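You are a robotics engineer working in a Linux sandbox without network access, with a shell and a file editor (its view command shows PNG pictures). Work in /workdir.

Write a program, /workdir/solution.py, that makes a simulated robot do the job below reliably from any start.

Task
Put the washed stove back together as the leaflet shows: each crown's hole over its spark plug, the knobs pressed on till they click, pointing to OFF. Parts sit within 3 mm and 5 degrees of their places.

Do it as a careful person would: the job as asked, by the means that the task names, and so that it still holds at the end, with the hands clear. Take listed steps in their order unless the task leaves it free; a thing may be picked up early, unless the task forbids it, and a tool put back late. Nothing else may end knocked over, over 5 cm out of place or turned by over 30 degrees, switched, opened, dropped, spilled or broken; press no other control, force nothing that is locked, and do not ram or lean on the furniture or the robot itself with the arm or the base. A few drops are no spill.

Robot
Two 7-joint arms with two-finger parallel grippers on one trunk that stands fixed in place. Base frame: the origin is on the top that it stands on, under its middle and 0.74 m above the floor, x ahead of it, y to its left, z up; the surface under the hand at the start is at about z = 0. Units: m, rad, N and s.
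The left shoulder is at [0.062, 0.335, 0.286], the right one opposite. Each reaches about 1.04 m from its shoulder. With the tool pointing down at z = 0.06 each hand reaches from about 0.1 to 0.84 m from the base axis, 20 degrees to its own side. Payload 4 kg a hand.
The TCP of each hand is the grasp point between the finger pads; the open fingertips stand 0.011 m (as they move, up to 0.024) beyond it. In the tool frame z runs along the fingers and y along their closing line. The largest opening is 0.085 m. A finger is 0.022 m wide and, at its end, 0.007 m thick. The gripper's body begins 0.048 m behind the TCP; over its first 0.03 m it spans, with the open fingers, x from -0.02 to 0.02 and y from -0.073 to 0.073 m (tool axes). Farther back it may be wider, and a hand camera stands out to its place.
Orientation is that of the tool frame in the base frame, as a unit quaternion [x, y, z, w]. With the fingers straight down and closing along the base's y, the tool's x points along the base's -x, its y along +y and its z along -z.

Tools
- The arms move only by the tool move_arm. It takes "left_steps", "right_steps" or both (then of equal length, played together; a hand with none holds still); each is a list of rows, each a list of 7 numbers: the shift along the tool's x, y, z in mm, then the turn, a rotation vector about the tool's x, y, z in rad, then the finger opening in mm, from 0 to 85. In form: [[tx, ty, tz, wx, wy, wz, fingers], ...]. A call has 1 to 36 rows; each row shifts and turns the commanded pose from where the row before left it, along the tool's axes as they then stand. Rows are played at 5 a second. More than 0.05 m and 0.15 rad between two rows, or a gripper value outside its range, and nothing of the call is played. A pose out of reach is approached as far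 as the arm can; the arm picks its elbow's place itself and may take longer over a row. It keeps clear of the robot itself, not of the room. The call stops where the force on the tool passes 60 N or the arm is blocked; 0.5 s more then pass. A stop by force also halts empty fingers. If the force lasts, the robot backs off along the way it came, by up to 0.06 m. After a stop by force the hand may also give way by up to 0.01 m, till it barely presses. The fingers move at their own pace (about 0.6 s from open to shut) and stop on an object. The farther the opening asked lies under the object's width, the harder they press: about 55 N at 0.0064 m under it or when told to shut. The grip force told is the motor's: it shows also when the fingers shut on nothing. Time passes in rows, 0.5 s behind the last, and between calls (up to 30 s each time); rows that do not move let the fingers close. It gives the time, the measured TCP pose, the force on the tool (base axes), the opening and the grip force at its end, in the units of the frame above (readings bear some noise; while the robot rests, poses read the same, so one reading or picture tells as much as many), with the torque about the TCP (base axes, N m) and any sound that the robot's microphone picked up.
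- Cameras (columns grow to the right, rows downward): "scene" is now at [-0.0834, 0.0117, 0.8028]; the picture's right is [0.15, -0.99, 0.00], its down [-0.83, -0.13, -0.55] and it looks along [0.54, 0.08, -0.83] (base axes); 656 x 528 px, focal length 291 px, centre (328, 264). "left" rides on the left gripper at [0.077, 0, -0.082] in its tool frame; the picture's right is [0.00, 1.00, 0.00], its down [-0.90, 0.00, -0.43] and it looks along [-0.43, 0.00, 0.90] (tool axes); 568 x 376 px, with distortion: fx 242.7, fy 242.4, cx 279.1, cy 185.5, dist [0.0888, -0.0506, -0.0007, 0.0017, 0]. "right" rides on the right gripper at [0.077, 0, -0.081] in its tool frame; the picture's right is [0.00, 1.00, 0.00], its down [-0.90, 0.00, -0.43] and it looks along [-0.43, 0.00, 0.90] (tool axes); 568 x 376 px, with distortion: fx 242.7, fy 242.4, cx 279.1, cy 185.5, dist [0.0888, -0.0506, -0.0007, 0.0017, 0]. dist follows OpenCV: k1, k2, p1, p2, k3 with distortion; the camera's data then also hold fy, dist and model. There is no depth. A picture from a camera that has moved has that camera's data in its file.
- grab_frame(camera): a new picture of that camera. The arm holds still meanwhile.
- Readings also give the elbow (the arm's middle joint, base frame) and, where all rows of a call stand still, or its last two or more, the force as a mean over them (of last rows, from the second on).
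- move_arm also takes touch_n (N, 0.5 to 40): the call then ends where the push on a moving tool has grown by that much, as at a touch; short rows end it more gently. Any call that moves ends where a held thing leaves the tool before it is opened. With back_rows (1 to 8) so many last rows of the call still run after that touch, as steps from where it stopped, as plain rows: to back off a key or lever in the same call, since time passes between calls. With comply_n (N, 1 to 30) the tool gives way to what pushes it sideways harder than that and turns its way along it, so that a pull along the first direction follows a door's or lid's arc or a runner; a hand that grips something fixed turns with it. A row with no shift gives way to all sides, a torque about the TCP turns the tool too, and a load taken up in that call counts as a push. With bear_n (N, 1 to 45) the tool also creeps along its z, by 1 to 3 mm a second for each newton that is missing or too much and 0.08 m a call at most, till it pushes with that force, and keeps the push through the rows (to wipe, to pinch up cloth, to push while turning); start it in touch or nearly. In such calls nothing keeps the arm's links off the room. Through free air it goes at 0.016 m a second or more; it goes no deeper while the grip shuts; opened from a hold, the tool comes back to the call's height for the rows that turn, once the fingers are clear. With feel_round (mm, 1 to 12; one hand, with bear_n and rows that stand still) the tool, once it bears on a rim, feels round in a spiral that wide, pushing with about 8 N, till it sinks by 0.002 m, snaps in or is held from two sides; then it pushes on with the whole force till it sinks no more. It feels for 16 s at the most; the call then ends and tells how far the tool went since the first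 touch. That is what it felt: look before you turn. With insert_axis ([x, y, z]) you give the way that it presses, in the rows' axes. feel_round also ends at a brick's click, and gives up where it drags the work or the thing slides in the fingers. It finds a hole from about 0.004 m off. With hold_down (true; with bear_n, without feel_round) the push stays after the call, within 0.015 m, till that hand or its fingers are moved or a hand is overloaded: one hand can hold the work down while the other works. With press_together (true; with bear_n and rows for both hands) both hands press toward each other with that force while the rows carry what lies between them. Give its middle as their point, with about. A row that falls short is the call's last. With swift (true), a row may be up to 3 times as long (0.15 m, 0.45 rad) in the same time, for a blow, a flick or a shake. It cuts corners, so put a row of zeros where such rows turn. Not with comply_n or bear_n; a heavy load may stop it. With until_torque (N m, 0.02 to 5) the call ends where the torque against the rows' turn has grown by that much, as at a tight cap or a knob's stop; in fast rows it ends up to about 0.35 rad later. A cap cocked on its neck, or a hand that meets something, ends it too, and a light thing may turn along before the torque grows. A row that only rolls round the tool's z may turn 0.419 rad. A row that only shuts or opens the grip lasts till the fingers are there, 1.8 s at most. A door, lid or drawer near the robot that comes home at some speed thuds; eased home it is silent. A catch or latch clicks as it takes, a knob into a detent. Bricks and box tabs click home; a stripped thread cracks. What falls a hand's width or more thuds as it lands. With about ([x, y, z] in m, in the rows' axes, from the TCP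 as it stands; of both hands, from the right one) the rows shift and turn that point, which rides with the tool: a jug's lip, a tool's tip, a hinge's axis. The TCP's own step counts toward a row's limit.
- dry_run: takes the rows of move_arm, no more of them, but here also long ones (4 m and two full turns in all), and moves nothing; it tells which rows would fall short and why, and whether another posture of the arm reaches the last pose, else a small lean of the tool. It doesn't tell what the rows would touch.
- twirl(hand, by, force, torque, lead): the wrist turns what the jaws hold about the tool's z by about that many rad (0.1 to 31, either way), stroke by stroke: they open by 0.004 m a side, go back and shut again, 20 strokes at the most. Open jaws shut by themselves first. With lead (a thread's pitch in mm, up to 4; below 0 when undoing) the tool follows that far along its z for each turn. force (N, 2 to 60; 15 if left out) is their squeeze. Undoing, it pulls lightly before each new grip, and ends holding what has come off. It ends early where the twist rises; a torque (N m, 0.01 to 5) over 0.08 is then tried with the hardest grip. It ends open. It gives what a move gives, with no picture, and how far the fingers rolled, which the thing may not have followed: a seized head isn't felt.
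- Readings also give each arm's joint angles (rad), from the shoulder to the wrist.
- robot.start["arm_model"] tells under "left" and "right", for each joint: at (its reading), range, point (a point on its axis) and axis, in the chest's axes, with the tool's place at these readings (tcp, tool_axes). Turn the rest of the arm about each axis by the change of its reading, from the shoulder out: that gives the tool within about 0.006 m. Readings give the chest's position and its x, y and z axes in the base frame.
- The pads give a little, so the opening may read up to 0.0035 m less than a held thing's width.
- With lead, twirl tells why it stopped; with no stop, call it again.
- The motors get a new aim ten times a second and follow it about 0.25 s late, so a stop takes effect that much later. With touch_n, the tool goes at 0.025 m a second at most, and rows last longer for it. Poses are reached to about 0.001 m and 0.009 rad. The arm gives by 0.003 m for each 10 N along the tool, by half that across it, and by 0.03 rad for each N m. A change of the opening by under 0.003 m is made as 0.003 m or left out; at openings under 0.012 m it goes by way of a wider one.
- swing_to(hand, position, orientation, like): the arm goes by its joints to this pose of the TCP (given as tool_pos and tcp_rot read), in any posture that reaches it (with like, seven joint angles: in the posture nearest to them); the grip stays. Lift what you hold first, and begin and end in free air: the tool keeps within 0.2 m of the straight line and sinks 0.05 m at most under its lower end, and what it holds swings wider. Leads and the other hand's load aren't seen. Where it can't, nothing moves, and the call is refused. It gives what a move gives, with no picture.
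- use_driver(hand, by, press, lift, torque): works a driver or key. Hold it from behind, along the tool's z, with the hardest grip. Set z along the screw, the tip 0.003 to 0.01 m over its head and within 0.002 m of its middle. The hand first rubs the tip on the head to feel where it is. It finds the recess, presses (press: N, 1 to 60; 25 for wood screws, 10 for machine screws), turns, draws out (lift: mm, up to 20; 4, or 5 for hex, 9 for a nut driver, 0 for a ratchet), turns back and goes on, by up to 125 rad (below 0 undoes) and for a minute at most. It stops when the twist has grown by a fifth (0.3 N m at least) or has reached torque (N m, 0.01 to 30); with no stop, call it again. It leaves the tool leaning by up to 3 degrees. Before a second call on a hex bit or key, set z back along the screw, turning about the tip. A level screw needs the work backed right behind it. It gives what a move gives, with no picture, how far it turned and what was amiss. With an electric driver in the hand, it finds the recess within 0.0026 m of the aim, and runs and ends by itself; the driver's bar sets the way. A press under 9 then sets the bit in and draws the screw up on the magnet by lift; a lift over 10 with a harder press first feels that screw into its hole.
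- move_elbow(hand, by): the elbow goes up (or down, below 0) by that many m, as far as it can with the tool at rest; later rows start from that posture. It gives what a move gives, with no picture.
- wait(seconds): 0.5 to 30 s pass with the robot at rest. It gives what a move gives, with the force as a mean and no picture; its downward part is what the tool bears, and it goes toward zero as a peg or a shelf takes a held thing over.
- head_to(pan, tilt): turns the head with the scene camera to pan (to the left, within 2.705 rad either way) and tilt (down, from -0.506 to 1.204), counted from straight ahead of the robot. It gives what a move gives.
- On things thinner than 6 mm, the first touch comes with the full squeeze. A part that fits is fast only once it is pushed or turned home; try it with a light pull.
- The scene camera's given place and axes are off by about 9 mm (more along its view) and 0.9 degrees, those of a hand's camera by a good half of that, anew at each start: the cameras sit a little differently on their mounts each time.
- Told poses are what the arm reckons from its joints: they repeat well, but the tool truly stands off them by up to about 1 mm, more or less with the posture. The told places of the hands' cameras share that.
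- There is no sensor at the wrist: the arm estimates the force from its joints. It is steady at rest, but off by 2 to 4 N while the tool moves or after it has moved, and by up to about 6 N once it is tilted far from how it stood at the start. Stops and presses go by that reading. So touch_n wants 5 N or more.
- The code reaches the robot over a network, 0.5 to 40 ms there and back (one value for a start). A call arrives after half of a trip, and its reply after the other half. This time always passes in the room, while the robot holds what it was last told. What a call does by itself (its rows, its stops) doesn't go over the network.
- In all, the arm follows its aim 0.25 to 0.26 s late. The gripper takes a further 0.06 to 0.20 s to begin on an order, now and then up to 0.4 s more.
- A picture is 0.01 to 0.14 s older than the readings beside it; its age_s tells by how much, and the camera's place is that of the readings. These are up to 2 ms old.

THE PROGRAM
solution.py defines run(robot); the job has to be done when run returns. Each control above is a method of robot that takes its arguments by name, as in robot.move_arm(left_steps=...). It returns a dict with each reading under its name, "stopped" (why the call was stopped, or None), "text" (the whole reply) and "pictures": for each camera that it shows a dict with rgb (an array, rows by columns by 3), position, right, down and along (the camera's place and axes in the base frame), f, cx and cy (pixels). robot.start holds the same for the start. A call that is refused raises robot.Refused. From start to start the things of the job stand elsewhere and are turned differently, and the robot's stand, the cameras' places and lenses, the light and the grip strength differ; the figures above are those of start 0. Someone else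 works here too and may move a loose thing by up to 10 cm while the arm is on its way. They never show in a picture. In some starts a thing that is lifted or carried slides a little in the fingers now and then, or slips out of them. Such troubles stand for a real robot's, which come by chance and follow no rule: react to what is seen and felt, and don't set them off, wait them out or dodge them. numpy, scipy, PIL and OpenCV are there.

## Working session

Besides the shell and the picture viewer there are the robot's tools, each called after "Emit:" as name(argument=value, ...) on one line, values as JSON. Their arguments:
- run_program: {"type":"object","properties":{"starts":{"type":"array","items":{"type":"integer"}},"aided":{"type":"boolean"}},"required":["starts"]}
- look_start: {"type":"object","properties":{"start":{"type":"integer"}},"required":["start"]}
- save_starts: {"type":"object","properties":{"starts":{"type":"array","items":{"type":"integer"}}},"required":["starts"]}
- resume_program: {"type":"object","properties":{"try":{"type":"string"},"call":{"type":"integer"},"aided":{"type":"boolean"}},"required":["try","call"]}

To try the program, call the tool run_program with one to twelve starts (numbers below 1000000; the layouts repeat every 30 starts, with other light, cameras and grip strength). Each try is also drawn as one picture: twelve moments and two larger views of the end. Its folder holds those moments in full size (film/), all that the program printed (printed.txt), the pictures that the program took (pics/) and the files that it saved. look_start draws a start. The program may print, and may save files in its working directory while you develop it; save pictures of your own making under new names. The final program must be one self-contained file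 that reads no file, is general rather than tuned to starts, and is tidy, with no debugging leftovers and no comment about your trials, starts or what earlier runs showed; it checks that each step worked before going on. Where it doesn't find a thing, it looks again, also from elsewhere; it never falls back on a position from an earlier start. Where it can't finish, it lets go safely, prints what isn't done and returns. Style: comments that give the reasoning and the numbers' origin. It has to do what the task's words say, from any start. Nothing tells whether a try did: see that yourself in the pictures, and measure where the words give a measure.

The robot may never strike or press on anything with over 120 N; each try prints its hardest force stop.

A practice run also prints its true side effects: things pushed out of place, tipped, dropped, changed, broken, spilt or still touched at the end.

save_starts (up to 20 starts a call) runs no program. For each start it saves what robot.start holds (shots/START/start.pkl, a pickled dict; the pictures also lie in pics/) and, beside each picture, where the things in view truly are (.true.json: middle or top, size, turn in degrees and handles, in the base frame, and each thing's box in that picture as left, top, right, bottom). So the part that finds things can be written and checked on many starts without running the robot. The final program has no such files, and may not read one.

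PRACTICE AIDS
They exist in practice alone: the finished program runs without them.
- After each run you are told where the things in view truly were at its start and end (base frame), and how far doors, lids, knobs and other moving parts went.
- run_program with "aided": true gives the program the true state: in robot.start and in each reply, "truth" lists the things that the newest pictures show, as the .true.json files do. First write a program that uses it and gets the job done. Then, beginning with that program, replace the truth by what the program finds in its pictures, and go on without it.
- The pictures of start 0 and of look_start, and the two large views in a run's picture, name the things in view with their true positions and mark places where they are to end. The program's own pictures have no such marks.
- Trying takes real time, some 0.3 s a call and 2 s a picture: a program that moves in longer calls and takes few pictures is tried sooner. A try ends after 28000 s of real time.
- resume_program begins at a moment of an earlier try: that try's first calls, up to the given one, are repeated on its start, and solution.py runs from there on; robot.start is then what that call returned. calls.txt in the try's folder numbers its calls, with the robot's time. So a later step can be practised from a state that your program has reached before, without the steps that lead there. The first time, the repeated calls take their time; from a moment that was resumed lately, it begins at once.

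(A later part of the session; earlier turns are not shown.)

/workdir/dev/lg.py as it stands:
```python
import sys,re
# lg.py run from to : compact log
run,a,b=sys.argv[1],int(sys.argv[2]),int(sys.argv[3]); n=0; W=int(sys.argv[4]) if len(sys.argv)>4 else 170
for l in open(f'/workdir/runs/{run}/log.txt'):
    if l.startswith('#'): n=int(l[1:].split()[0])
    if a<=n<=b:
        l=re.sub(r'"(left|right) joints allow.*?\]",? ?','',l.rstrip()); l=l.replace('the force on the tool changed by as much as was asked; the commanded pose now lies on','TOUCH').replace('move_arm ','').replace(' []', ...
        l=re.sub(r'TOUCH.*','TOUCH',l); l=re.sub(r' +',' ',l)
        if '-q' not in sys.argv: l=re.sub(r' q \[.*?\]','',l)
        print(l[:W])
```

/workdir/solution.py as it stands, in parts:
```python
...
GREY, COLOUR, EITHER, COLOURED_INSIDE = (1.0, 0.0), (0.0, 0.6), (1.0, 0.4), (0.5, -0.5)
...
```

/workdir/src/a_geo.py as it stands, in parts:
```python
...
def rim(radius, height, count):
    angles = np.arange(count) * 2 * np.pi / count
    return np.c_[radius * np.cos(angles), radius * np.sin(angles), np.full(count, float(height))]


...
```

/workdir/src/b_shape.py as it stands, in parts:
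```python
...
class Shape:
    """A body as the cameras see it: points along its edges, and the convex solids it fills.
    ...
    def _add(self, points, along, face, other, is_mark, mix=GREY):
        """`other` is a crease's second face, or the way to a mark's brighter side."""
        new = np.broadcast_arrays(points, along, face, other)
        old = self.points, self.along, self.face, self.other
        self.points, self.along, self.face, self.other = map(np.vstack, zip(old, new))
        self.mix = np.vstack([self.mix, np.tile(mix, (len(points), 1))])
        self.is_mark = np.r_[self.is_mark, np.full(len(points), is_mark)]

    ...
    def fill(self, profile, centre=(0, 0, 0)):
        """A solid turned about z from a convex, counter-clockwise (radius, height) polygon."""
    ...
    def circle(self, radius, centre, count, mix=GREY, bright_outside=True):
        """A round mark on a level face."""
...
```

```bash
cd /workdir/dev; cat > variants.py <<'E'
def crown(radius,top,bore,mouth,dr=1.1,mix=COLOUR,n=64,nb=20):
    s=Shape(); out=rim(1,0,n); s._add(out*(radius-dr)+Z*top,np.cross(Z,out),Z,out,False,mix)
    s.fill([(0,0),(bore+5,0),(radius-dr,top-12),(radius-dr,top),(0,top)])
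    return s.circle(bore,Z*mouth,nb)
#--
{**{f'l m{m} b{b} dr{dr}':('large crown',crown(50,21.7,b,m,dr)) for m in (34,35,36) for b in (6.8,7.4) for dr in (0.8,)},
**{f's m{m} b{b} dr{dr}':('small crown',crown(23.6,21.7,b,m,dr)) for m in (18.5,19.7) for b in (4.2,4.6) for dr in (1.1,)},
**{f'm m{m} b{b} dr{dr}':('medium crown',crown(27.5,23.7,b,m,dr)) for m in (20.5,21.7) for b in (5.3,5.7) for dr in (1.1,1.6)},
}
E
time python3 ev1.py
```

```text
l m34 b6.8 dr0.8far   25 score [0.74 0.74 0.76 0.81 0.85] dz [-0.7 -0.1  0.5  1.5  2.1] xy [1.1 2.2] tilt [0.6 1.3]
l m34 b7.4 dr0.8far   25 score [0.7  0.72 0.74 0.79 0.85] dz [-0.7 -0.1  0.5  1.4  2. ] xy [1.  2.1] tilt [0.5 1.1]
l m35 b6.8 dr0.8far   25 score [0.7  0.73 0.77 0.81 0.84] dz [-0.7 -0.1  0.5  1.5  2.2] xy [1.4 2.4] tilt [1.3 1.9]
l m35 b7.4 dr0.8far   25 score [0.7  0.71 0.73 0.77 0.84] dz [-0.7 -0.2  0.5  1.4  2. ] xy [1.2 2.2] tilt [1.  1.7]
l m36 b6.8 dr0.8far   25 score [0.68 0.71 0.75 0.79 0.84] dz [-0.7 -0.   0.6  1.5  2.1] xy [1.5 2.5] tilt [1.9 2.4]
l m36 b7.4 dr0.8far   25 score [0.7  0.7  0.7  0.75 0.81] dz [-0.7 -0.   0.6  1.4  2. ] xy [1.4 2.3] tilt [1.5 2.3]
m m20.5 b5.3 dr1.1far   24 score [0.8  0.81 0.82 0.83 0.87] dz [-2.1 -1.2 -0.6  0.7  2.3] xy [1.  2.3] tilt [0.5 1. ]
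m m20.5 b5.3 dr1.6far   24 score [0.81 0.81 0.82 0.82 0.85] dz [-1.2 -0.2  0.6  2.5  4.5] xy [1.1 2.3] tilt [0.4 0.6]
m m20.5 b5.7 dr1.1far   24 score [0.83 0.83 0.84 0.86 0.88] dz [-2.2 -1.6 -1.   0.2  1.9] xy [1.1 2.1] tilt [0.8 1.2]
m m20.5 b5.7 dr1.6far   24 score [0.82 0.82 0.82 0.85 0.87] dz [-1.4 -0.4  0.2  1.6  4.5] xy [1.1 2.1] tilt [0.5 0.8]
m m21.7 b5.3 dr1.1far   24 score [0.81 0.81 0.82 0.85 0.89] dz [-1.7 -0.8 -0.2  0.8  2.5] xy [1.1 2.5] tilt [0.2 0.6]
m m21.7 b5.3 dr1.6far   24 score [0.81 0.82 0.83 0.84 0.87] dz [-0.8  0.1  1.   2.7  4.8] xy [1.4 2.6] tilt [0.5 0.9]
m m21.7 b5.7 dr1.1far   24 score [0.84 0.85 0.85 0.88 0.9 ] dz [-1.8 -1.3 -0.7  0.4  2.1] xy [1.1 2.2] tilt [0.2 0.5]
m m21.7 b5.7 dr1.6far   24 score [0.82 0.82 0.82 0.86 0.88] dz [-1.  -0.1  0.7  2.   4.5] xy [1.4 2.4] tilt [0.4 0.8]
s m18.5 b4.2 dr1.1far   17 score [0.61 0.66 0.74 0.79 0.82] dz [-0.6  0.3  1.9  2.8  3.3] xy [1.  2.2] tilt [0.4 1.7]
s m18.5 b4.6 dr1.1far   17 score [0.69 0.73 0.78 0.83 0.88] dz [-0.7  0.2  1.   1.9  2.6] xy [1. 2.] tilt [0.3 1.9]
s m19.7 b4.2 dr1.1far   17 score [0.61 0.66 0.74 0.8  0.83] dz [-0.2  0.5  1.9  2.9  3.2] xy [1.  2.2] tilt [0.4 0.6]
s m19.7 b4.6 dr1.1far   17 score [0.7  0.74 0.79 0.83 0.88] dz [-0.3  0.5  1.2  2.3  2.8] xy [1.  2.1] tilt [0.2 0.6]
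l m34 b6.8 dr0.8near  27 score [0.6  0.6  0.61 0.62 0.66] dz [-0.2  0.1  0.4  0.9  2.2] xy [1.1 2. ] tilt [1.1 1.6]
l m34 b7.4 dr0.8near  27 score [0.72 0.72 0.73 0.76 0.79] dz [-0.2  0.1  0.3  1.   1.8] xy [1.1 2.1] tilt [0.5 0.9]
l m35 b6.8 dr0.8near  27 score [0.6  0.61 0.61 0.62 0.67] dz [-0.2  0.1  0.3  0.9  2.2] xy [1.2 2. ] tilt [1. 2.]
l m35 b7.4 dr0.8near  27 score [0.74 0.74 0.74 0.76 0.81] dz [-0.3 -0.1  0.2  0.9  1.8] xy [1.1 2. ] tilt [1.1 1.3]
l m36 b6.8 dr0.8near  27 score [0.59 0.6  0.6  0.63 0.68] dz [-0.2 -0.1  0.3  1.   2.1] xy [1.2 2. ] tilt [1.1 2.1]
l m36 b7.4 dr0.8near  27 score [0.72 0.72 0.72 0.74 0.8 ] dz [-0.5 -0.2  0.1  1.   1.9] xy [1.1 2.1] tilt [1.6 1.9]
m m20.5 b5.3 dr1.1near  24 score [0.56 0.57 0.59 0.62 0.67] dz [-3.5 -3.2 -2.3 -1.2 -0.8] xy [0.9 2. ] tilt [0.6 1.3]
m m20.5 b5.3 dr1.6near  24 score [0.56 0.58 0.6  0.63 0.69] dz [-2.2 -1.6 -0.7  0.5  0.9] xy [0.9 2.1] tilt [0.4 1.1]
m m20.5 b5.7 dr1.1near  24 score [0.62 0.63 0.64 0.67 0.73] dz [-3.8 -3.7 -2.9 -1.8 -1.4] xy [1.  2.4] tilt [1.2 1.9]
m m20.5 b5.7 dr1.6near  24 score [0.64 0.65 0.66 0.7  0.75] dz [-2.7 -2.2 -1.3 -0.1  0.2] xy [0.8 1.8] tilt [1.  1.7]
m m21.7 b5.3 dr1.1near  24 score [0.6  0.6  0.61 0.67 0.71] dz [-3.  -2.7 -1.9 -0.7 -0.5] xy [0.9 1.8] tilt [0.4 0.9]
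m m21.7 b5.3 dr1.6near  24 score [0.61 0.63 0.66 0.67 0.72] dz [-1.7 -1.  -0.   1.   1.5] xy [1.1 2.6] tilt [0.4 0.9]
m m21.7 b5.7 dr1.1near  24 score [0.64 0.65 0.67 0.7  0.76] dz [-3.1 -2.9 -2.3 -1.3 -0.9] xy [0.9 1.8] tilt [0.6 1.2]
m m21.7 b5.7 dr1.6near  24 score [0.65 0.66 0.67 0.71 0.78] dz [-2.  -1.4 -0.5  0.4  0.9] xy [1.  2.2] tilt [0.5 0.9]
s m18.5 b4.2 dr1.1near  41 score [0.55 0.55 0.58 0.63 0.69] dz [-2.6 -2.1 -0.5  0.7  1.3] xy [1.2 2.2] tilt [0.4 1.3]
s m18.5 b4.6 dr1.1near  41 score [0.6  0.62 0.66 0.71 0.75] dz [-3.7 -2.5 -1.  -0.2  0.6] xy [1.  2.2] tilt [0.8 2. ]
s m19.7 b4.2 dr1.1near  41 score [0.58 0.58 0.62 0.65 0.72] dz [-2.1 -1.2  0.1  1.2  1.8] xy [1.4 2.5] tilt [0.7 1.3]
s m19.7 b4.6 dr1.1near  41 score [0.63 0.63 0.68 0.72 0.78] dz [-2.5 -1.6 -0.3  0.5  1.3] xy [1.2 2.1] tilt [0.5 1.1]
real	0m13.251s
user	0m11.786s
sys	0m0.874s
```

```bash
cd /workdir/dev; python3 st.py 010 | tail -22; python3 lg.py 010_start7 60 140 150 | head -120
```

```text
H centre cap     12 med [-0.5, -0.45, -0.05, 0.0, 0.82, 31.0] mad [0.8 0.9 0.8 0. ]
H knob           52 med [0.1, 0.5, -0.4, -0.1, 0.9, 39.5] mad [0.8 1.  0.7 0.5]
H large crown    12 med [0.1, -0.4, 1.2, 0.2, 0.76, 303.5] mad [0.5 1.  0.4 0.4]
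H large trivet   13 med [0.1, -0.3, -0.7, 0.0, 0.85, 187.0] mad [0.6 0.8 0.3 0.3]
H medium cap     16 med [0.65, 0.95, 0.7, 0.0, 0.82, 36.0] mad [2.6 2.1 1.9 0. ]
H medium crown   12 med [-0.5, 0.25, -1.65, -0.1, 0.79, 217.0] mad [1.  1.1 0.3 0.2]
H medium trivet  13 med [-0.6, 0.1, -1.1, 0.1, 0.86, 195.0] mad [0.6 0.5 0.4 0.3]
H ring           28 med [0.0, 0.0, 0.65, 0.0, 0.71, 74.5] mad [0.4 1.4 0.2 0. ]
H small cap      10 med [-0.85, -0.7, -1.1, 0.0, 0.88, 34.0] mad [0.9 0.9 0.4 0. ]
H small crown    13 med [0.0, -0.7, -0.9, -0.1, 0.84, 188.0] mad [1.5 0.5 0.6 0.5]
H small trivet   10 med [-0.7, -0.4, -1.05, 0.1, 0.8, 183.0] mad [0.7 1.  0.4 0.4]
M centre cap     13 med [-0.3, -0.8, 0.0, 0.0, 0.93, 96.0] mad [0.9 1.  0.3 0. ]
M knob           37 med [0.0, 0.1, -0.7, -0.4, 0.87, 132.0] mad [0.6 1.2 0.6 1.2]
M large crown    13 med [0.2, -0.1, 0.7, 0.1, 0.82, 712.0] mad [0.7 0.9 0.3 0.3]
M large trivet   10 med [0.0, -0.7, -0.95, 0.15, 0.9, 506.0] mad [0.8 1.2 0.2 0.5]
M medium cap     11 med [-0.3, 0.3, 0.4, 0.0, 0.93, 96.0] mad [0.4 0.9 0.5 0. ]
M medium crown   12 med [-0.3, 0.35, -1.1, -0.05, 0.84, 482.0] mad [0.7 0.4 0.4 0.2]
M medium trivet  11 med [-0.3, 0.3, -1.2, 0.1, 0.83, 509.0] mad [0.4 0.9 0.4 0.6]
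M ring           16 med [0.1, -0.35, 0.95, 0.0, 0.82, 222.5] mad [0.4 1.2 0.1 0. ]
M small cap      11 med [-0.6, -0.4, -1.0, 0.0, 0.9, 96.0] mad [1.  0.9 0.5 0. ]
M small crown    12 med [-0.1, -0.5, -1.05, -0.1, 0.86, 410.0] mad [1.  0.9 0.5 0.2]
M small trivet   11 med [-0.6, 0.6, -1.7, 0.0, 0.87, 467.0] mad [1.  0.6 0.3 0.4]
#60 r t99.2 n22 {'touch_n': 8} [343. 80.5 100.9] F [-0.6, -1.0, -0.4] w 47.3 ["stopped in row 22 (right hand): TOUCH
#61 r t100.5 n2 [342.9 80.5 100.8] F [-0.8, -0.7, -0.8] w 60.7
#62 r t101.8 n4 [342.8 80.3 151.1] F [-0.6, -0.3, 0.0] w 60.7
 SET small crown (0.7 1.9 -1.8 | -0.3 -0.0 0.2) click False
#63 pic right
 FILLED small crown ERR [-1.5 -1.2 0. ] dh -0.1 tilt 0.1/0
===== large crown t101.8
 PLAN large crown 129 c0.5 left pitch -8 w26.5 roll 11->-1 goal [350.9 209.4 73.0 h-54.1 t0.1]
#64 r t107.3 n24 [ 313.8 -591.6 228.5] F [-0.7, -0.9, 0.2] w 60.7
#65 l t109.2 n7 [288.3 394.9 139.3] F [0.5, 0.1, 0.9] w 85.1
#66 pic left
 LOOSE centre cap [465, 375, 16] 0.98; small cap [238, -194, 13] 0.97; large trivet [399, 603, 4] 0.96; knob [211, -369, 7] 0.93; knob [329, -400, 7] 
 MEASURE large crown 1 [284.3 387.7 8.8 h-13.4 t0.0] s0.87 n381 ERR [1.3 0.7 0.8] dh -0.4 tilt 0.0/0
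 PLAN large crown 84 c0.5 left pitch -8 w26.5 roll 3->-1 goal [350.9 209.4 73.0 h-54.1 t0.1]
#68 l t110.6 n3 [284.6 385.9 95. ] F [-2.3, -0.7, 0.9] w 40.5
#69 pic left
 MEASURE large crown 2 [283.5 390.1 8.2 h-12.6 t5.0] s0.48 n724 ERR [2. 2.5 0.1] dh 0.4 tilt 5.0/0
 LOOSE centre cap [465, 375, 16] 0.98; small cap [238, -194, 13] 0.97; large trivet [399, 603, 4] 0.96; knob [211, -369, 7] 0.93; knob [329, -400, 7] 
!! large crown: the two looks at it disagree
#70 l t112.0 n4 [285.4 386. 145.5] F [-0.5, -0.3, 0.7] w 40.5
 PLAN large crown 138 c0.5 left pitch -8 w26.5 roll 3->-1 goal [350.9 209.4 73.0 h-54.1 t0.1]
#71 l t113.1 n2 [288. 388.5 134.1] F [-1.5, -0.5, 0.0] w 85.1
#72 pic left
 LOOSE centre cap [465, 375, 16] 0.98; small cap [238, -194, 13] 0.97; large trivet [399, 603, 4] 0.96; knob [211, -369, 7] 0.93; knob [329, -400, 7] 
 MEASURE large crown 1 [283.7 387.6 8.7 h-13.4 t0.0] s0.86 n381 ERR [0.7 0.6 0.7] dh -0.4 tilt 0.0/0
 PLAN large crown 84 c0.5 left pitch -8 w26.5 roll 3->-1 goal [350.9 209.4 73.0 h-54.1 t0.1]
#74 l t114.3 n2 [284.1 386.7 95.8] F [-2.8, -1.1, 2.4] w 40.5
#75 pic left
 MEASURE large crown 2 [283.7 387.5 8.5 h-13.4 t0.0] s0.82 n722 ERR [0.7 0.5 0.5] dh -0.4 tilt 0.0/0
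#76 l t116.7 n9 {'touch_n': 10} [285.3 386.2 60.1] F [1.0, 0.3, 2.4] w 40.5
#77 l t118.0 n2 [285.2 386.1 60. ] F [-0.3, 1.6, 2.8] w 26.8
#78 l t121.5 n15 [351.3 208.6 154.4] F [-0.2, 0.2, -0.3] w 26.8
#79 pic left
 INHAND large crown (-0.5 1.0 -0.5 | 0.4 0.1 0.3) s0.76 n301 ERR [0.1 0.9 1.3] dh 0.4 tilt 0.1/0
 STOVE (0.7 1.4 0.0 | -0.1 0.1 -0.1) s0.96 n130
#80 l t126.1 n22 {'touch_n': 8} [353.9 210.1 124.7] F [-1.7, 1.0, 0.9] w 26.8 ["stopped in row 20 (left hand): TOUCH
#81 l t127.2 n2 [353.9 210.1 124.6] F [-1.5, 1.2, 1.2] w 40.7
#82 l t128.5 n4 [354.3 210.1 174.7] F [-3.8, -0.3, 1.5] w 40.7
 SET large crown (1.0 0.4 0.6 | 0.3 -0.1 -0.1) click False
#83 pic left
 FILLED large crown ERR [-2.1 -1.5 0. ] dh -0.1 tilt 0.1/0
===== ring t128.5
 PLAN ring 369 c0.5 left pitch 0 w21.1 roll -29->-3 goal [350.9 209.5 92.7 h-19.1 t0.1]
#84 l t131.5 n11 [204.4 553.8 116.2] F [0.6, -2.3, 2.1] w 85.1
#85 pic left
 LOOSE centre cap [465, 375, 16] 0.98; small cap [238, -194, 13] 0.97; large trivet [399, 603, 4] 0.96; knob [211, -369, 7] 0.93; knob [329, -400, 7] 
 MEASURE ring 1 [225.2 518.6 15.8 h-1.5 t0.0] s0.73 n120 ERR [0.2 1.6 0.8] dh 0.0 tilt 0.0/0
 PLAN ring 346 c0.1 left pitch 0 w21.1 roll -29->-3 goal [350.9 209.5 92.7 h-19.1 t0.1]
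#87 l t133.2 n2 [204.6 553.5 75.9] F [-1.7, -2.5, 1.8] w 35.2
#88 pic left
 MEASURE ring 2 [225.1 518.5 15.9 h28.5 t0.0] s0.72 n221 ERR [0.1 1.5 0.9] dh 0.0 tilt 0.0/0
#89 l t135.6 n9 {'touch_n': 10} [205.6 553.9 39.4] F [-2.7, -1.0, 3.7] w 35.2
#90 l t136.7 n2 [205.5 553.9 39.4] F [-2.1, -1.2, 3.6] w 21.6
#91 l t141.8 n23 [363.4 249.8 148.7] F [-2.1, 0.7, 0.0] w 21.6
#92 pic left
 INHAND ring (-0.6 0.9 -0.8 | -0.1 -0.2 0.1) s0.77 n75 ERR [0.6 0.5 0.4] dh -0.0 tilt 0.7/1
 STOVE (1.2 1.6 0.5 | -0.1 0.1 -0.0) s0.97 n104
#93 l t146.2 n22 {'touch_n': 8} [366.5 250.3 119.8] F [-0.8, -1.8, 0.0] w 21.6 ["stopped in row 19 (left hand): TOUCH
#94 l t147.6 n4 [367.1 252.3 146.4] F [-0.6, 0.3, -1.4] w 21.6
#95 pic left
 INHAND ring (0.1 0.1 -0.0 | 0.1 0.0 -0.0) s0.79 n75 ERR [0.2 0.4 0.7] dh 0.0 tilt 0.1/0
 STOVE (1.1 1.7 0.3 | -0.1 0.1 -0.1) s0.96 n110
#96 l t151.9 n22 {'touch_n': 8} [365.7 250.3 119.7] F [0.3, -0.3, 1.5] w 21.6 ["stopped in row 19 (left hand): TOUCH
#97 l t153.2 n4 [366.8 251.8 146.4] F [-0.7, 0.9, -1.2] w 21.6
#98 pic left
 INHAND ring (-0.0 0.0 0.1 | 0.0 -0.1 -0.0) s0.77 n75 ERR [-0.1 0.7 1.1] dh -0.0 tilt 0.6/1
 STOVE (0.9 1.6 0.4 | -0.1 0.1 -0.1) s0.96 n105
#99 l t157.3 n21 {'touch_n': 8} [366.2 250.6 119.9] F [-1.3, -2.0, 0.0] w 21.6 ["stopped in row 18 (left hand): TOUCH
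#100 l t158.6 n4 [367. 251.4 146.9] F [-0.7, -1.0, -0.9] w 21.6
#101 pic left
 INHAND ring (-0.0 0.0 0.0 | -0.0 -0.1 0.0) s0.77 n75 ERR [ 0.6 -0. 0.7] dh -0.0 tilt 0.7/1
 STOVE (1.2 1.4 0.5 | -0.0 0.1 -0.1) s0.95 n103
#102 l t162.8 n21 {'touch_n': 8} [366.3 250.7 119.6] F [-1.4, -1.8, 0.3] w 21.6 ["stopped in row 18 (left hand): TOUCH
#103 l t163.9 n2 [366.4 251.2 119.7] F [-1.0, 1.2, 3.1] w 34.8
#104 l t165.2 n4 [366.4 250.8 169.9] F [0.2, -1.6, 0.6] w 35.2
 SET ring (0.6 0.4 2.8 | 0.3 0.3 -0.1) click False
#105 pic left
 FILLED ring ERR [-0.1 -1.5 -2.3] dh 0.0 tilt 0.1/0
===== centre cap t165.2
 PLAN centre cap 219 c0.0 left pitch 0 w33.2 roll -7->4 goal [350.9 209.5 109.0 h-19.1 t0.1]
#106 l t167.1 n6 [464.2 373.6 112.9] F [-1.0, -0.7, 0.5] w 85.1
#107 pic left
 LOOSE *centre cap [464, 374, 15] 0.98; small cap [238, -194, 13] 0.97; large trivet [399, 603, 4] 0.96; knob [211, -369, 7] 0.93; knob [329, -400, 7]
 MEASURE centre cap 1 [464.5 373.8 15.8 h0.2 t3.9] s0.94 n48 ERR [0.3 1. 1.1] dh 0.0 tilt 3.9/0
 PLAN centre cap 158 c0.9 left pitch 0 w33.2 roll 7->4 goal [350.9 209.5 109.0 h-19.1 t0.1]
#109 l t168.5 n3 [462. 372.6 75.2] F [-2.2, -2.4, 1.2] w 47.3
#110 pic left
 MEASURE centre cap 2 [464.2 373.8 14.9 h15.3 t2.7] s0.92 n96 ERR [0.1 0.9 0.1] dh 0.0 tilt 2.7/0
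#111 l t170.8 n9 {'touch_n': 10} [463.2 372. 38.9] F [-1.8, -1.7, 2.4] w 47.3
#112 l t172.6 n2 [463.2 372. 39.1] F [-1.7, -1.8, 2.5] w 32.8
#113 l t176.3 n16 [350.6 209.6 163.7] F [-0.7, -0.1, 0.1] w 32.8
#114 pic left
 INHAND centre cap (-0.0 1.1 -0.1 | -0.4 0.1 -0.0) s0.82 n32 ERR [-0.2 0.5 0.4] dh 0.0 tilt 0.7/2
 STOVE (0.9 1.7 0.1 | -0.0 0.1 -0.1) s0.96 n154
#115 l t180.8 n21 {'touch_n': 8} [351.8 210.3 133.4] F [-1.1, -1.2, 0.4] w 32.8 ["stopped in row 20 (left hand): TOUCH
#116 l t182.1 n2 [351.7 210.3 133.4] F [-1.3, -1.0, 0.7] w 47.5
#117 l t183.4 n4 [352.1 210.3 184.1] F [-1.2, -1.5, 0.8] w 47.5
 SET centre cap (0.4 -0.0 -0.2 | 0.1 0.4 -0.3) click False
#118 pic left
 FILLED centre cap ERR [-1.1 -1.5 0.3] dh 0.0 tilt 0.1/0
#119 l t186.0 n10 [335.5 154.2 208.1] F [-1.3, -1.6, 0.8] w 85.1
#120 pic left
#121 l t190.1 n17 [378. 257. 209.1] F [-0.7, 0.2, 1.6] w 85.1
#122 pic left
===== small cap t190.1
 PLAN small cap 359 c0.4 right pitch -8 w54 roll 5->-0 goal [341.5 77.8 93.2 h55.9 t0.1]
#123 l t193.0 n10 [312.9 591.2 230. ] F [-0.5, -0.6, 1.7] w 85.1
#124 r t196.3 n14 [ 238.2 -193.9 106.5] F [0.6, 0.1, 0.8] w 84.7
#125 pic right
 LOOSE *small cap [238, -195, 13] 0.97; large trivet [399, 603, 4] 0.96; knob [211, -369, 7] 0.93; *knob [329, -401, 7] 0.92; *medium cap [235, -284, 
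 MEASURE small cap 1 [238.7 -194.2 14.2 h0.2 t2.5] s0.96 n48 ERR [-1.4 -1.2 -0.5] dh -0.0 tilt 2.5/0
 PLAN small cap 160 c1.4 right pitch -8 w54 roll 4->-0 goal [341.5 77.8 93.2 h55.9 t0.1]
#127 r t197.4 n2 [ 239.2 -191.7 67. ] F [-0.5, -0.5, 1.3] w 68.0
#128 pic right
 MEASURE small cap 2 [238.4 -194.6 13.4 h45.2 t0.0] s0.93 n96 ERR [-1.6 -1.6 -1.3] dh -0.0 tilt 0.0/0
#129 r t199.8 n9 {'touch_n': 10} [ 238.6 -192.2 32.2] F [-0.2, -1.3, 0.5] w 68.0
#130 r t201.1 n2 [ 238.6 -192.1 32.2] F [-0.2, -1.1, 0.7] w 53.2
#131 r t205.6 n20 [341.7 78.3 142.8] F [-0.7, -0.2, -0.8] w 53.2
#132 pic right
 INHAND small cap (0.5 -0.5 -0.5 | 0.5 0.2 -0.1) s0.74 n33 ERR [-0.6 -1.4 -0.7] dh 0.0 tilt 0.8/1Exception ignored on flushing sys.stdout:
BrokenPipeError: [Errno 32] Broken pipe
```

```bash
cd /workdir/dev; cat x2.py; grep -v '^#' ../runs/012_start8/log.txt | head -30; cat ../runs/012_start8/printed.txt | head -30; for r in ../runs/010_*; do grep -h -A0 'SET\|FILLED' $r/log.txt | paste - - | grep -E 'ring|cap' | sed "s/click False//; s/^/$(basename $r | cut -c10-)/" | cut -c1-130; done | sort -k3,4 | head -50
```

```text
np.set_printoptions(precision=1,suppress=True,linewidth=200)
def live(robot,name,side,opening):
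    arm=Arm.__new__(Arm); arm.robot,arm.name,arm.side,arm.shoulder=robot,name,side,SHOULDER*(1,side,1); arm.opening=opening; arm.clicked=False; arm.mount_error=np.eye(4)
    arm._read(robot.wait(seconds=0.5)); return arm
def extra(r): return [l[:230] for l in r['text'].split('\n') if not l.startswith(('t:','left','right','chest','head'))]
def tru(robot,h,name):
    return [(np.array(t['centre'])*1000,t['tilt']) for t in robot.grab_frame(camera=h)['truth'] if t['name']==name]
def run(robot):
    h=list(robot.start['pictures'])[0]; arm=live(robot,h,1 if h=='left' else -1,0); top=raised(arm.tool,-22); print(h,arm.tool[:3,3])
    for ax in (X,Y):
        out=[]
        for d in (-4,-3,-2,-1,0,1,2,3,4):
            p=pose(ax*d)@top; arm.glide(p,step=10); arm.feel([p,raised(p,-16)],2,8); out.append((arm.tool[:3,3]-top[:3,3]).round(1).tolist())
        print(out)
    for d in (0,2.5,-3.5):
        p=pose(X*d)@top; arm.glide(p,step=10); arm.feel([p,raised(p,-16)],2,8); a=arm.tool[:3,3]-top[:3,3]
        t0=robot.wait(seconds=0.5)['t']; r=arm.play([arm.tool]*3,bear_n=8,feel_round=4); print(d,a,arm.tool[:3,3]-top[:3,3],round(r['t']-t0,1),r[h+'_contact_force'],extra(r),tru(robot,h,'small stove cap'),tru(robot,h,'small stove crown'))
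        arm.glide(raised(arm.tool,8),step=10)
left [387.8  79.1 141.5]
[[-3.3, 0.4, -7.0], [-2.2, 0.3, -7.3], [-1.6, -0.4, -7.5], [-0.7, 0.3, -9.0], [0.5, -0.2, -9.0], [1.7, -0.1, -7.7], [1.8, 0.3, -8.0], [3.1, 0.1, -7.6], [4.0, -0.2, -7.6]]
[[0.4, -4.1, -7.0], [1.3, -3.1, -7.2], [0.5, -2.0, -7.5], [0.4, -1.2, -9.0], [0.9, -0.2, -8.9], [0.2, 0.4, -9.0], [0.1, 1.6, -8.8], [0.9, 2.4, -7.1], [0.0, 3.2, -7.1]]
0 [ 0.3  0.1 -8.8] [-2.1 -2.1 -9.3] 17.1 [8.7, 11.8, 7.9] ['the left tool went since the first touch: [-0.0023, -0.0019, -0.0002]'] [(array([388.,  76.,  96.]), 0)] [(array([388.,  77.,  84.]), 0)]
2.5 [ 3.2  0.6 -7.2] [-3.1  0.4 -9.6] 17.1 [3.1, -4.4, 8.2] ['the left tool went since the first touch: [-0.0062, 0.0001, -0.0021]'] [(array([387.,  78.,  96.]), 0)] [(array([388.,  78.,  84.]), 0)]
-3.5 [-2.9 -0.5 -7.6] [-2.6 -0.5 -9.6] 17.1 [-1.4, -0.1, 10.7] ['the left tool went since the first touch: [0.0, 0.0, -0.0016]'] [(array([387.,  77.,  96.]), 0)] [(array([388.,  77.,  84.]), 0)]
1  FILLED centre cap ERR [-0.7 -0.9  0.3] dh 0.0 tilt 0.1/0	--
1  SET centre cap (0.6 0.4 1.2 | 0.3 0.2 -0.1) 	--
10  FILLED centre cap ERR [0.3 0.9 0.2] dh -0.0 tilt 0.0/0	
10  SET centre cap (-0.0 0.1 -0.3 | 0.0 0.2 0.2) 	--
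17  FILLED centre cap ERR [0.3 1.  0.2] dh 0.0 tilt 0.0/0	--
17  SET centre cap (-1.0 0.2 0.2 | 0.1 0.1 -0.1) 	--
2  FILLED centre cap ERR [0.7 2.7 0.1] dh -0.0 tilt 0.1/0	--
2  SET centre cap (-2.3 -1.4 -0.4 | -0.0 0.1 0.1) 	--
24  FILLED centre cap ERR [0.3 1.  0.2] dh 0.0 tilt 0.0/0	
24  SET centre cap (-0.4 -0.5 -0.8 | -0.4 0.4 0.3) 	--
28  FILLED centre cap ERR [0.3 0.2 0.2] dh -0.0 tilt 0.1/0	--
28  SET centre cap (1.0 -1.1 -0.6 | -0.0 0.2 -0.2) 	--
3  FILLED centre cap ERR [-1.3  0.8 -0.5] dh 0.0 tilt 0.1/5	--
3  SET centre cap (-0.9 -1.4 0.7 | -0.1 0.5 0.2) 	--
4  FILLED centre cap ERR [-0.7  1.6  0.3] dh 0.0 tilt 0.0/0	--
4  SET centre cap (0.0 -0.5 1.1 | -0.1 -0.1 0.3) 	--
5  FILLED centre cap ERR [-2.2 -0.6 -0.1] dh -0.0 tilt 0.1/0	--
5  SET centre cap (0.2 0.1 0.5 | -0.0 0.2 0.1) 	--
6  FILLED centre cap ERR [-1.2  0.3  0.1] dh 0.0 tilt 0.1/0	--
6  SET centre cap (0.8 -0.3 0.7 | 0.1 0.3 -0.2) 	--
7  FILLED centre cap ERR [-1.1 -1.5  0.3] dh 0.0 tilt 0.1/0	--
7  SET centre cap (0.4 -0.0 -0.2 | 0.1 0.4 -0.3) 	--
8  FILLED centre cap ERR [-1.2  1.4  0.5] dh -0.0 tilt 0.0/0	--
8  SET centre cap (0.1 -0.9 0.1 | -0.2 0.3 -0.2) 	--
1  FILLED medium cap ERR [-0.5 -0.9  0.6] dh -0.0 tilt 0.1/0	--
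1  SET medium cap (0.9 1.2 1.1 | 0.0 0.0 0.2) 	--
17  FILLED medium cap ERR [-0.7  1.   0.1] dh 0.0 tilt 0.0/0	--
17  SET medium cap (-0.1 0.6 -0.5 | -0.2 0.3 -0.0) 	--
2  FILLED medium cap ERR [-0.2  0.7 -0.2] dh 0.0 tilt 0.1/0	--
2  SET medium cap (1.7 -1.7 -0.6 | -0.0 -0.1 -0.1) 	--
28  FILLED medium cap ERR [0.2 0.2 0.3] dh -0.0 tilt 0.1/0	--
28  SET medium cap (-1.2 -0.3 -0.5 | 0.3 0.1 -0.1) 	--
3  FILLED medium cap ERR [-1.8  0.1  0.5] dh 0.0 tilt 0.1/0	--
3  SET medium cap (2.8 -0.3 -1.1 | -0.0 0.3 -0.1) 	--
4  FILLED medium cap ERR [0.3 1.6 0.1] dh -0.0 tilt 0.0/0	--
4  SET medium cap (0.8 -2.3 -0.5 | 0.0 0.3 0.1) 	--
5  FILLED medium cap ERR [-1.2  0.5  0.1] dh 0.0 tilt 0.1/0	--
5  SET medium cap (1.3 0.4 0.1 | 0.1 0.3 0.3) 	--
6  FILLED medium cap ERR [-1.   0.5  0.4] dh 0.0 tilt 0.1/0	--
6  SET medium cap (2.1 0.1 -0.7 | -0.1 -0.1 -0.0) 	--
7  FILLED medium cap ERR [-1.2 -0.9  0.6] dh -0.0 tilt 0.1/0	--
7  SET medium cap (1.0 1.6 0.7 | 0.5 0.3 -0.1) 	--
8  FILLED medium cap ERR [-0.4  0.9  0.6] dh 0.0 tilt 0.0/0	--
8  SET medium cap (0.3 -0.2 -1.1 | 0.3 0.0 -0.0) 	--
4  SET ring (-0.0 -0.3 2.4 | 0.0 -0.0 0.1) 	--
1  SET ring (-0.1 0.9 2.8 | -0.1 0.0 -0.1) 	--
5  SET ring (-0.2 0.6 3.1 | 0.1 0.3 0.3) 	--
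3  SET ring (-0.4 -0.7 2.1 | -0.2 -0.2 0.1) 	--
24  SET ring (-0.8 -0.8 2.8 | -0.2 0.0 -0.1) 	--
17  SET ring (-1.2 -0.2 3.0 | 0.1 0.1 -0.1) 	--grep: ../runs/012_start8/log.txt: No such file or directory
```

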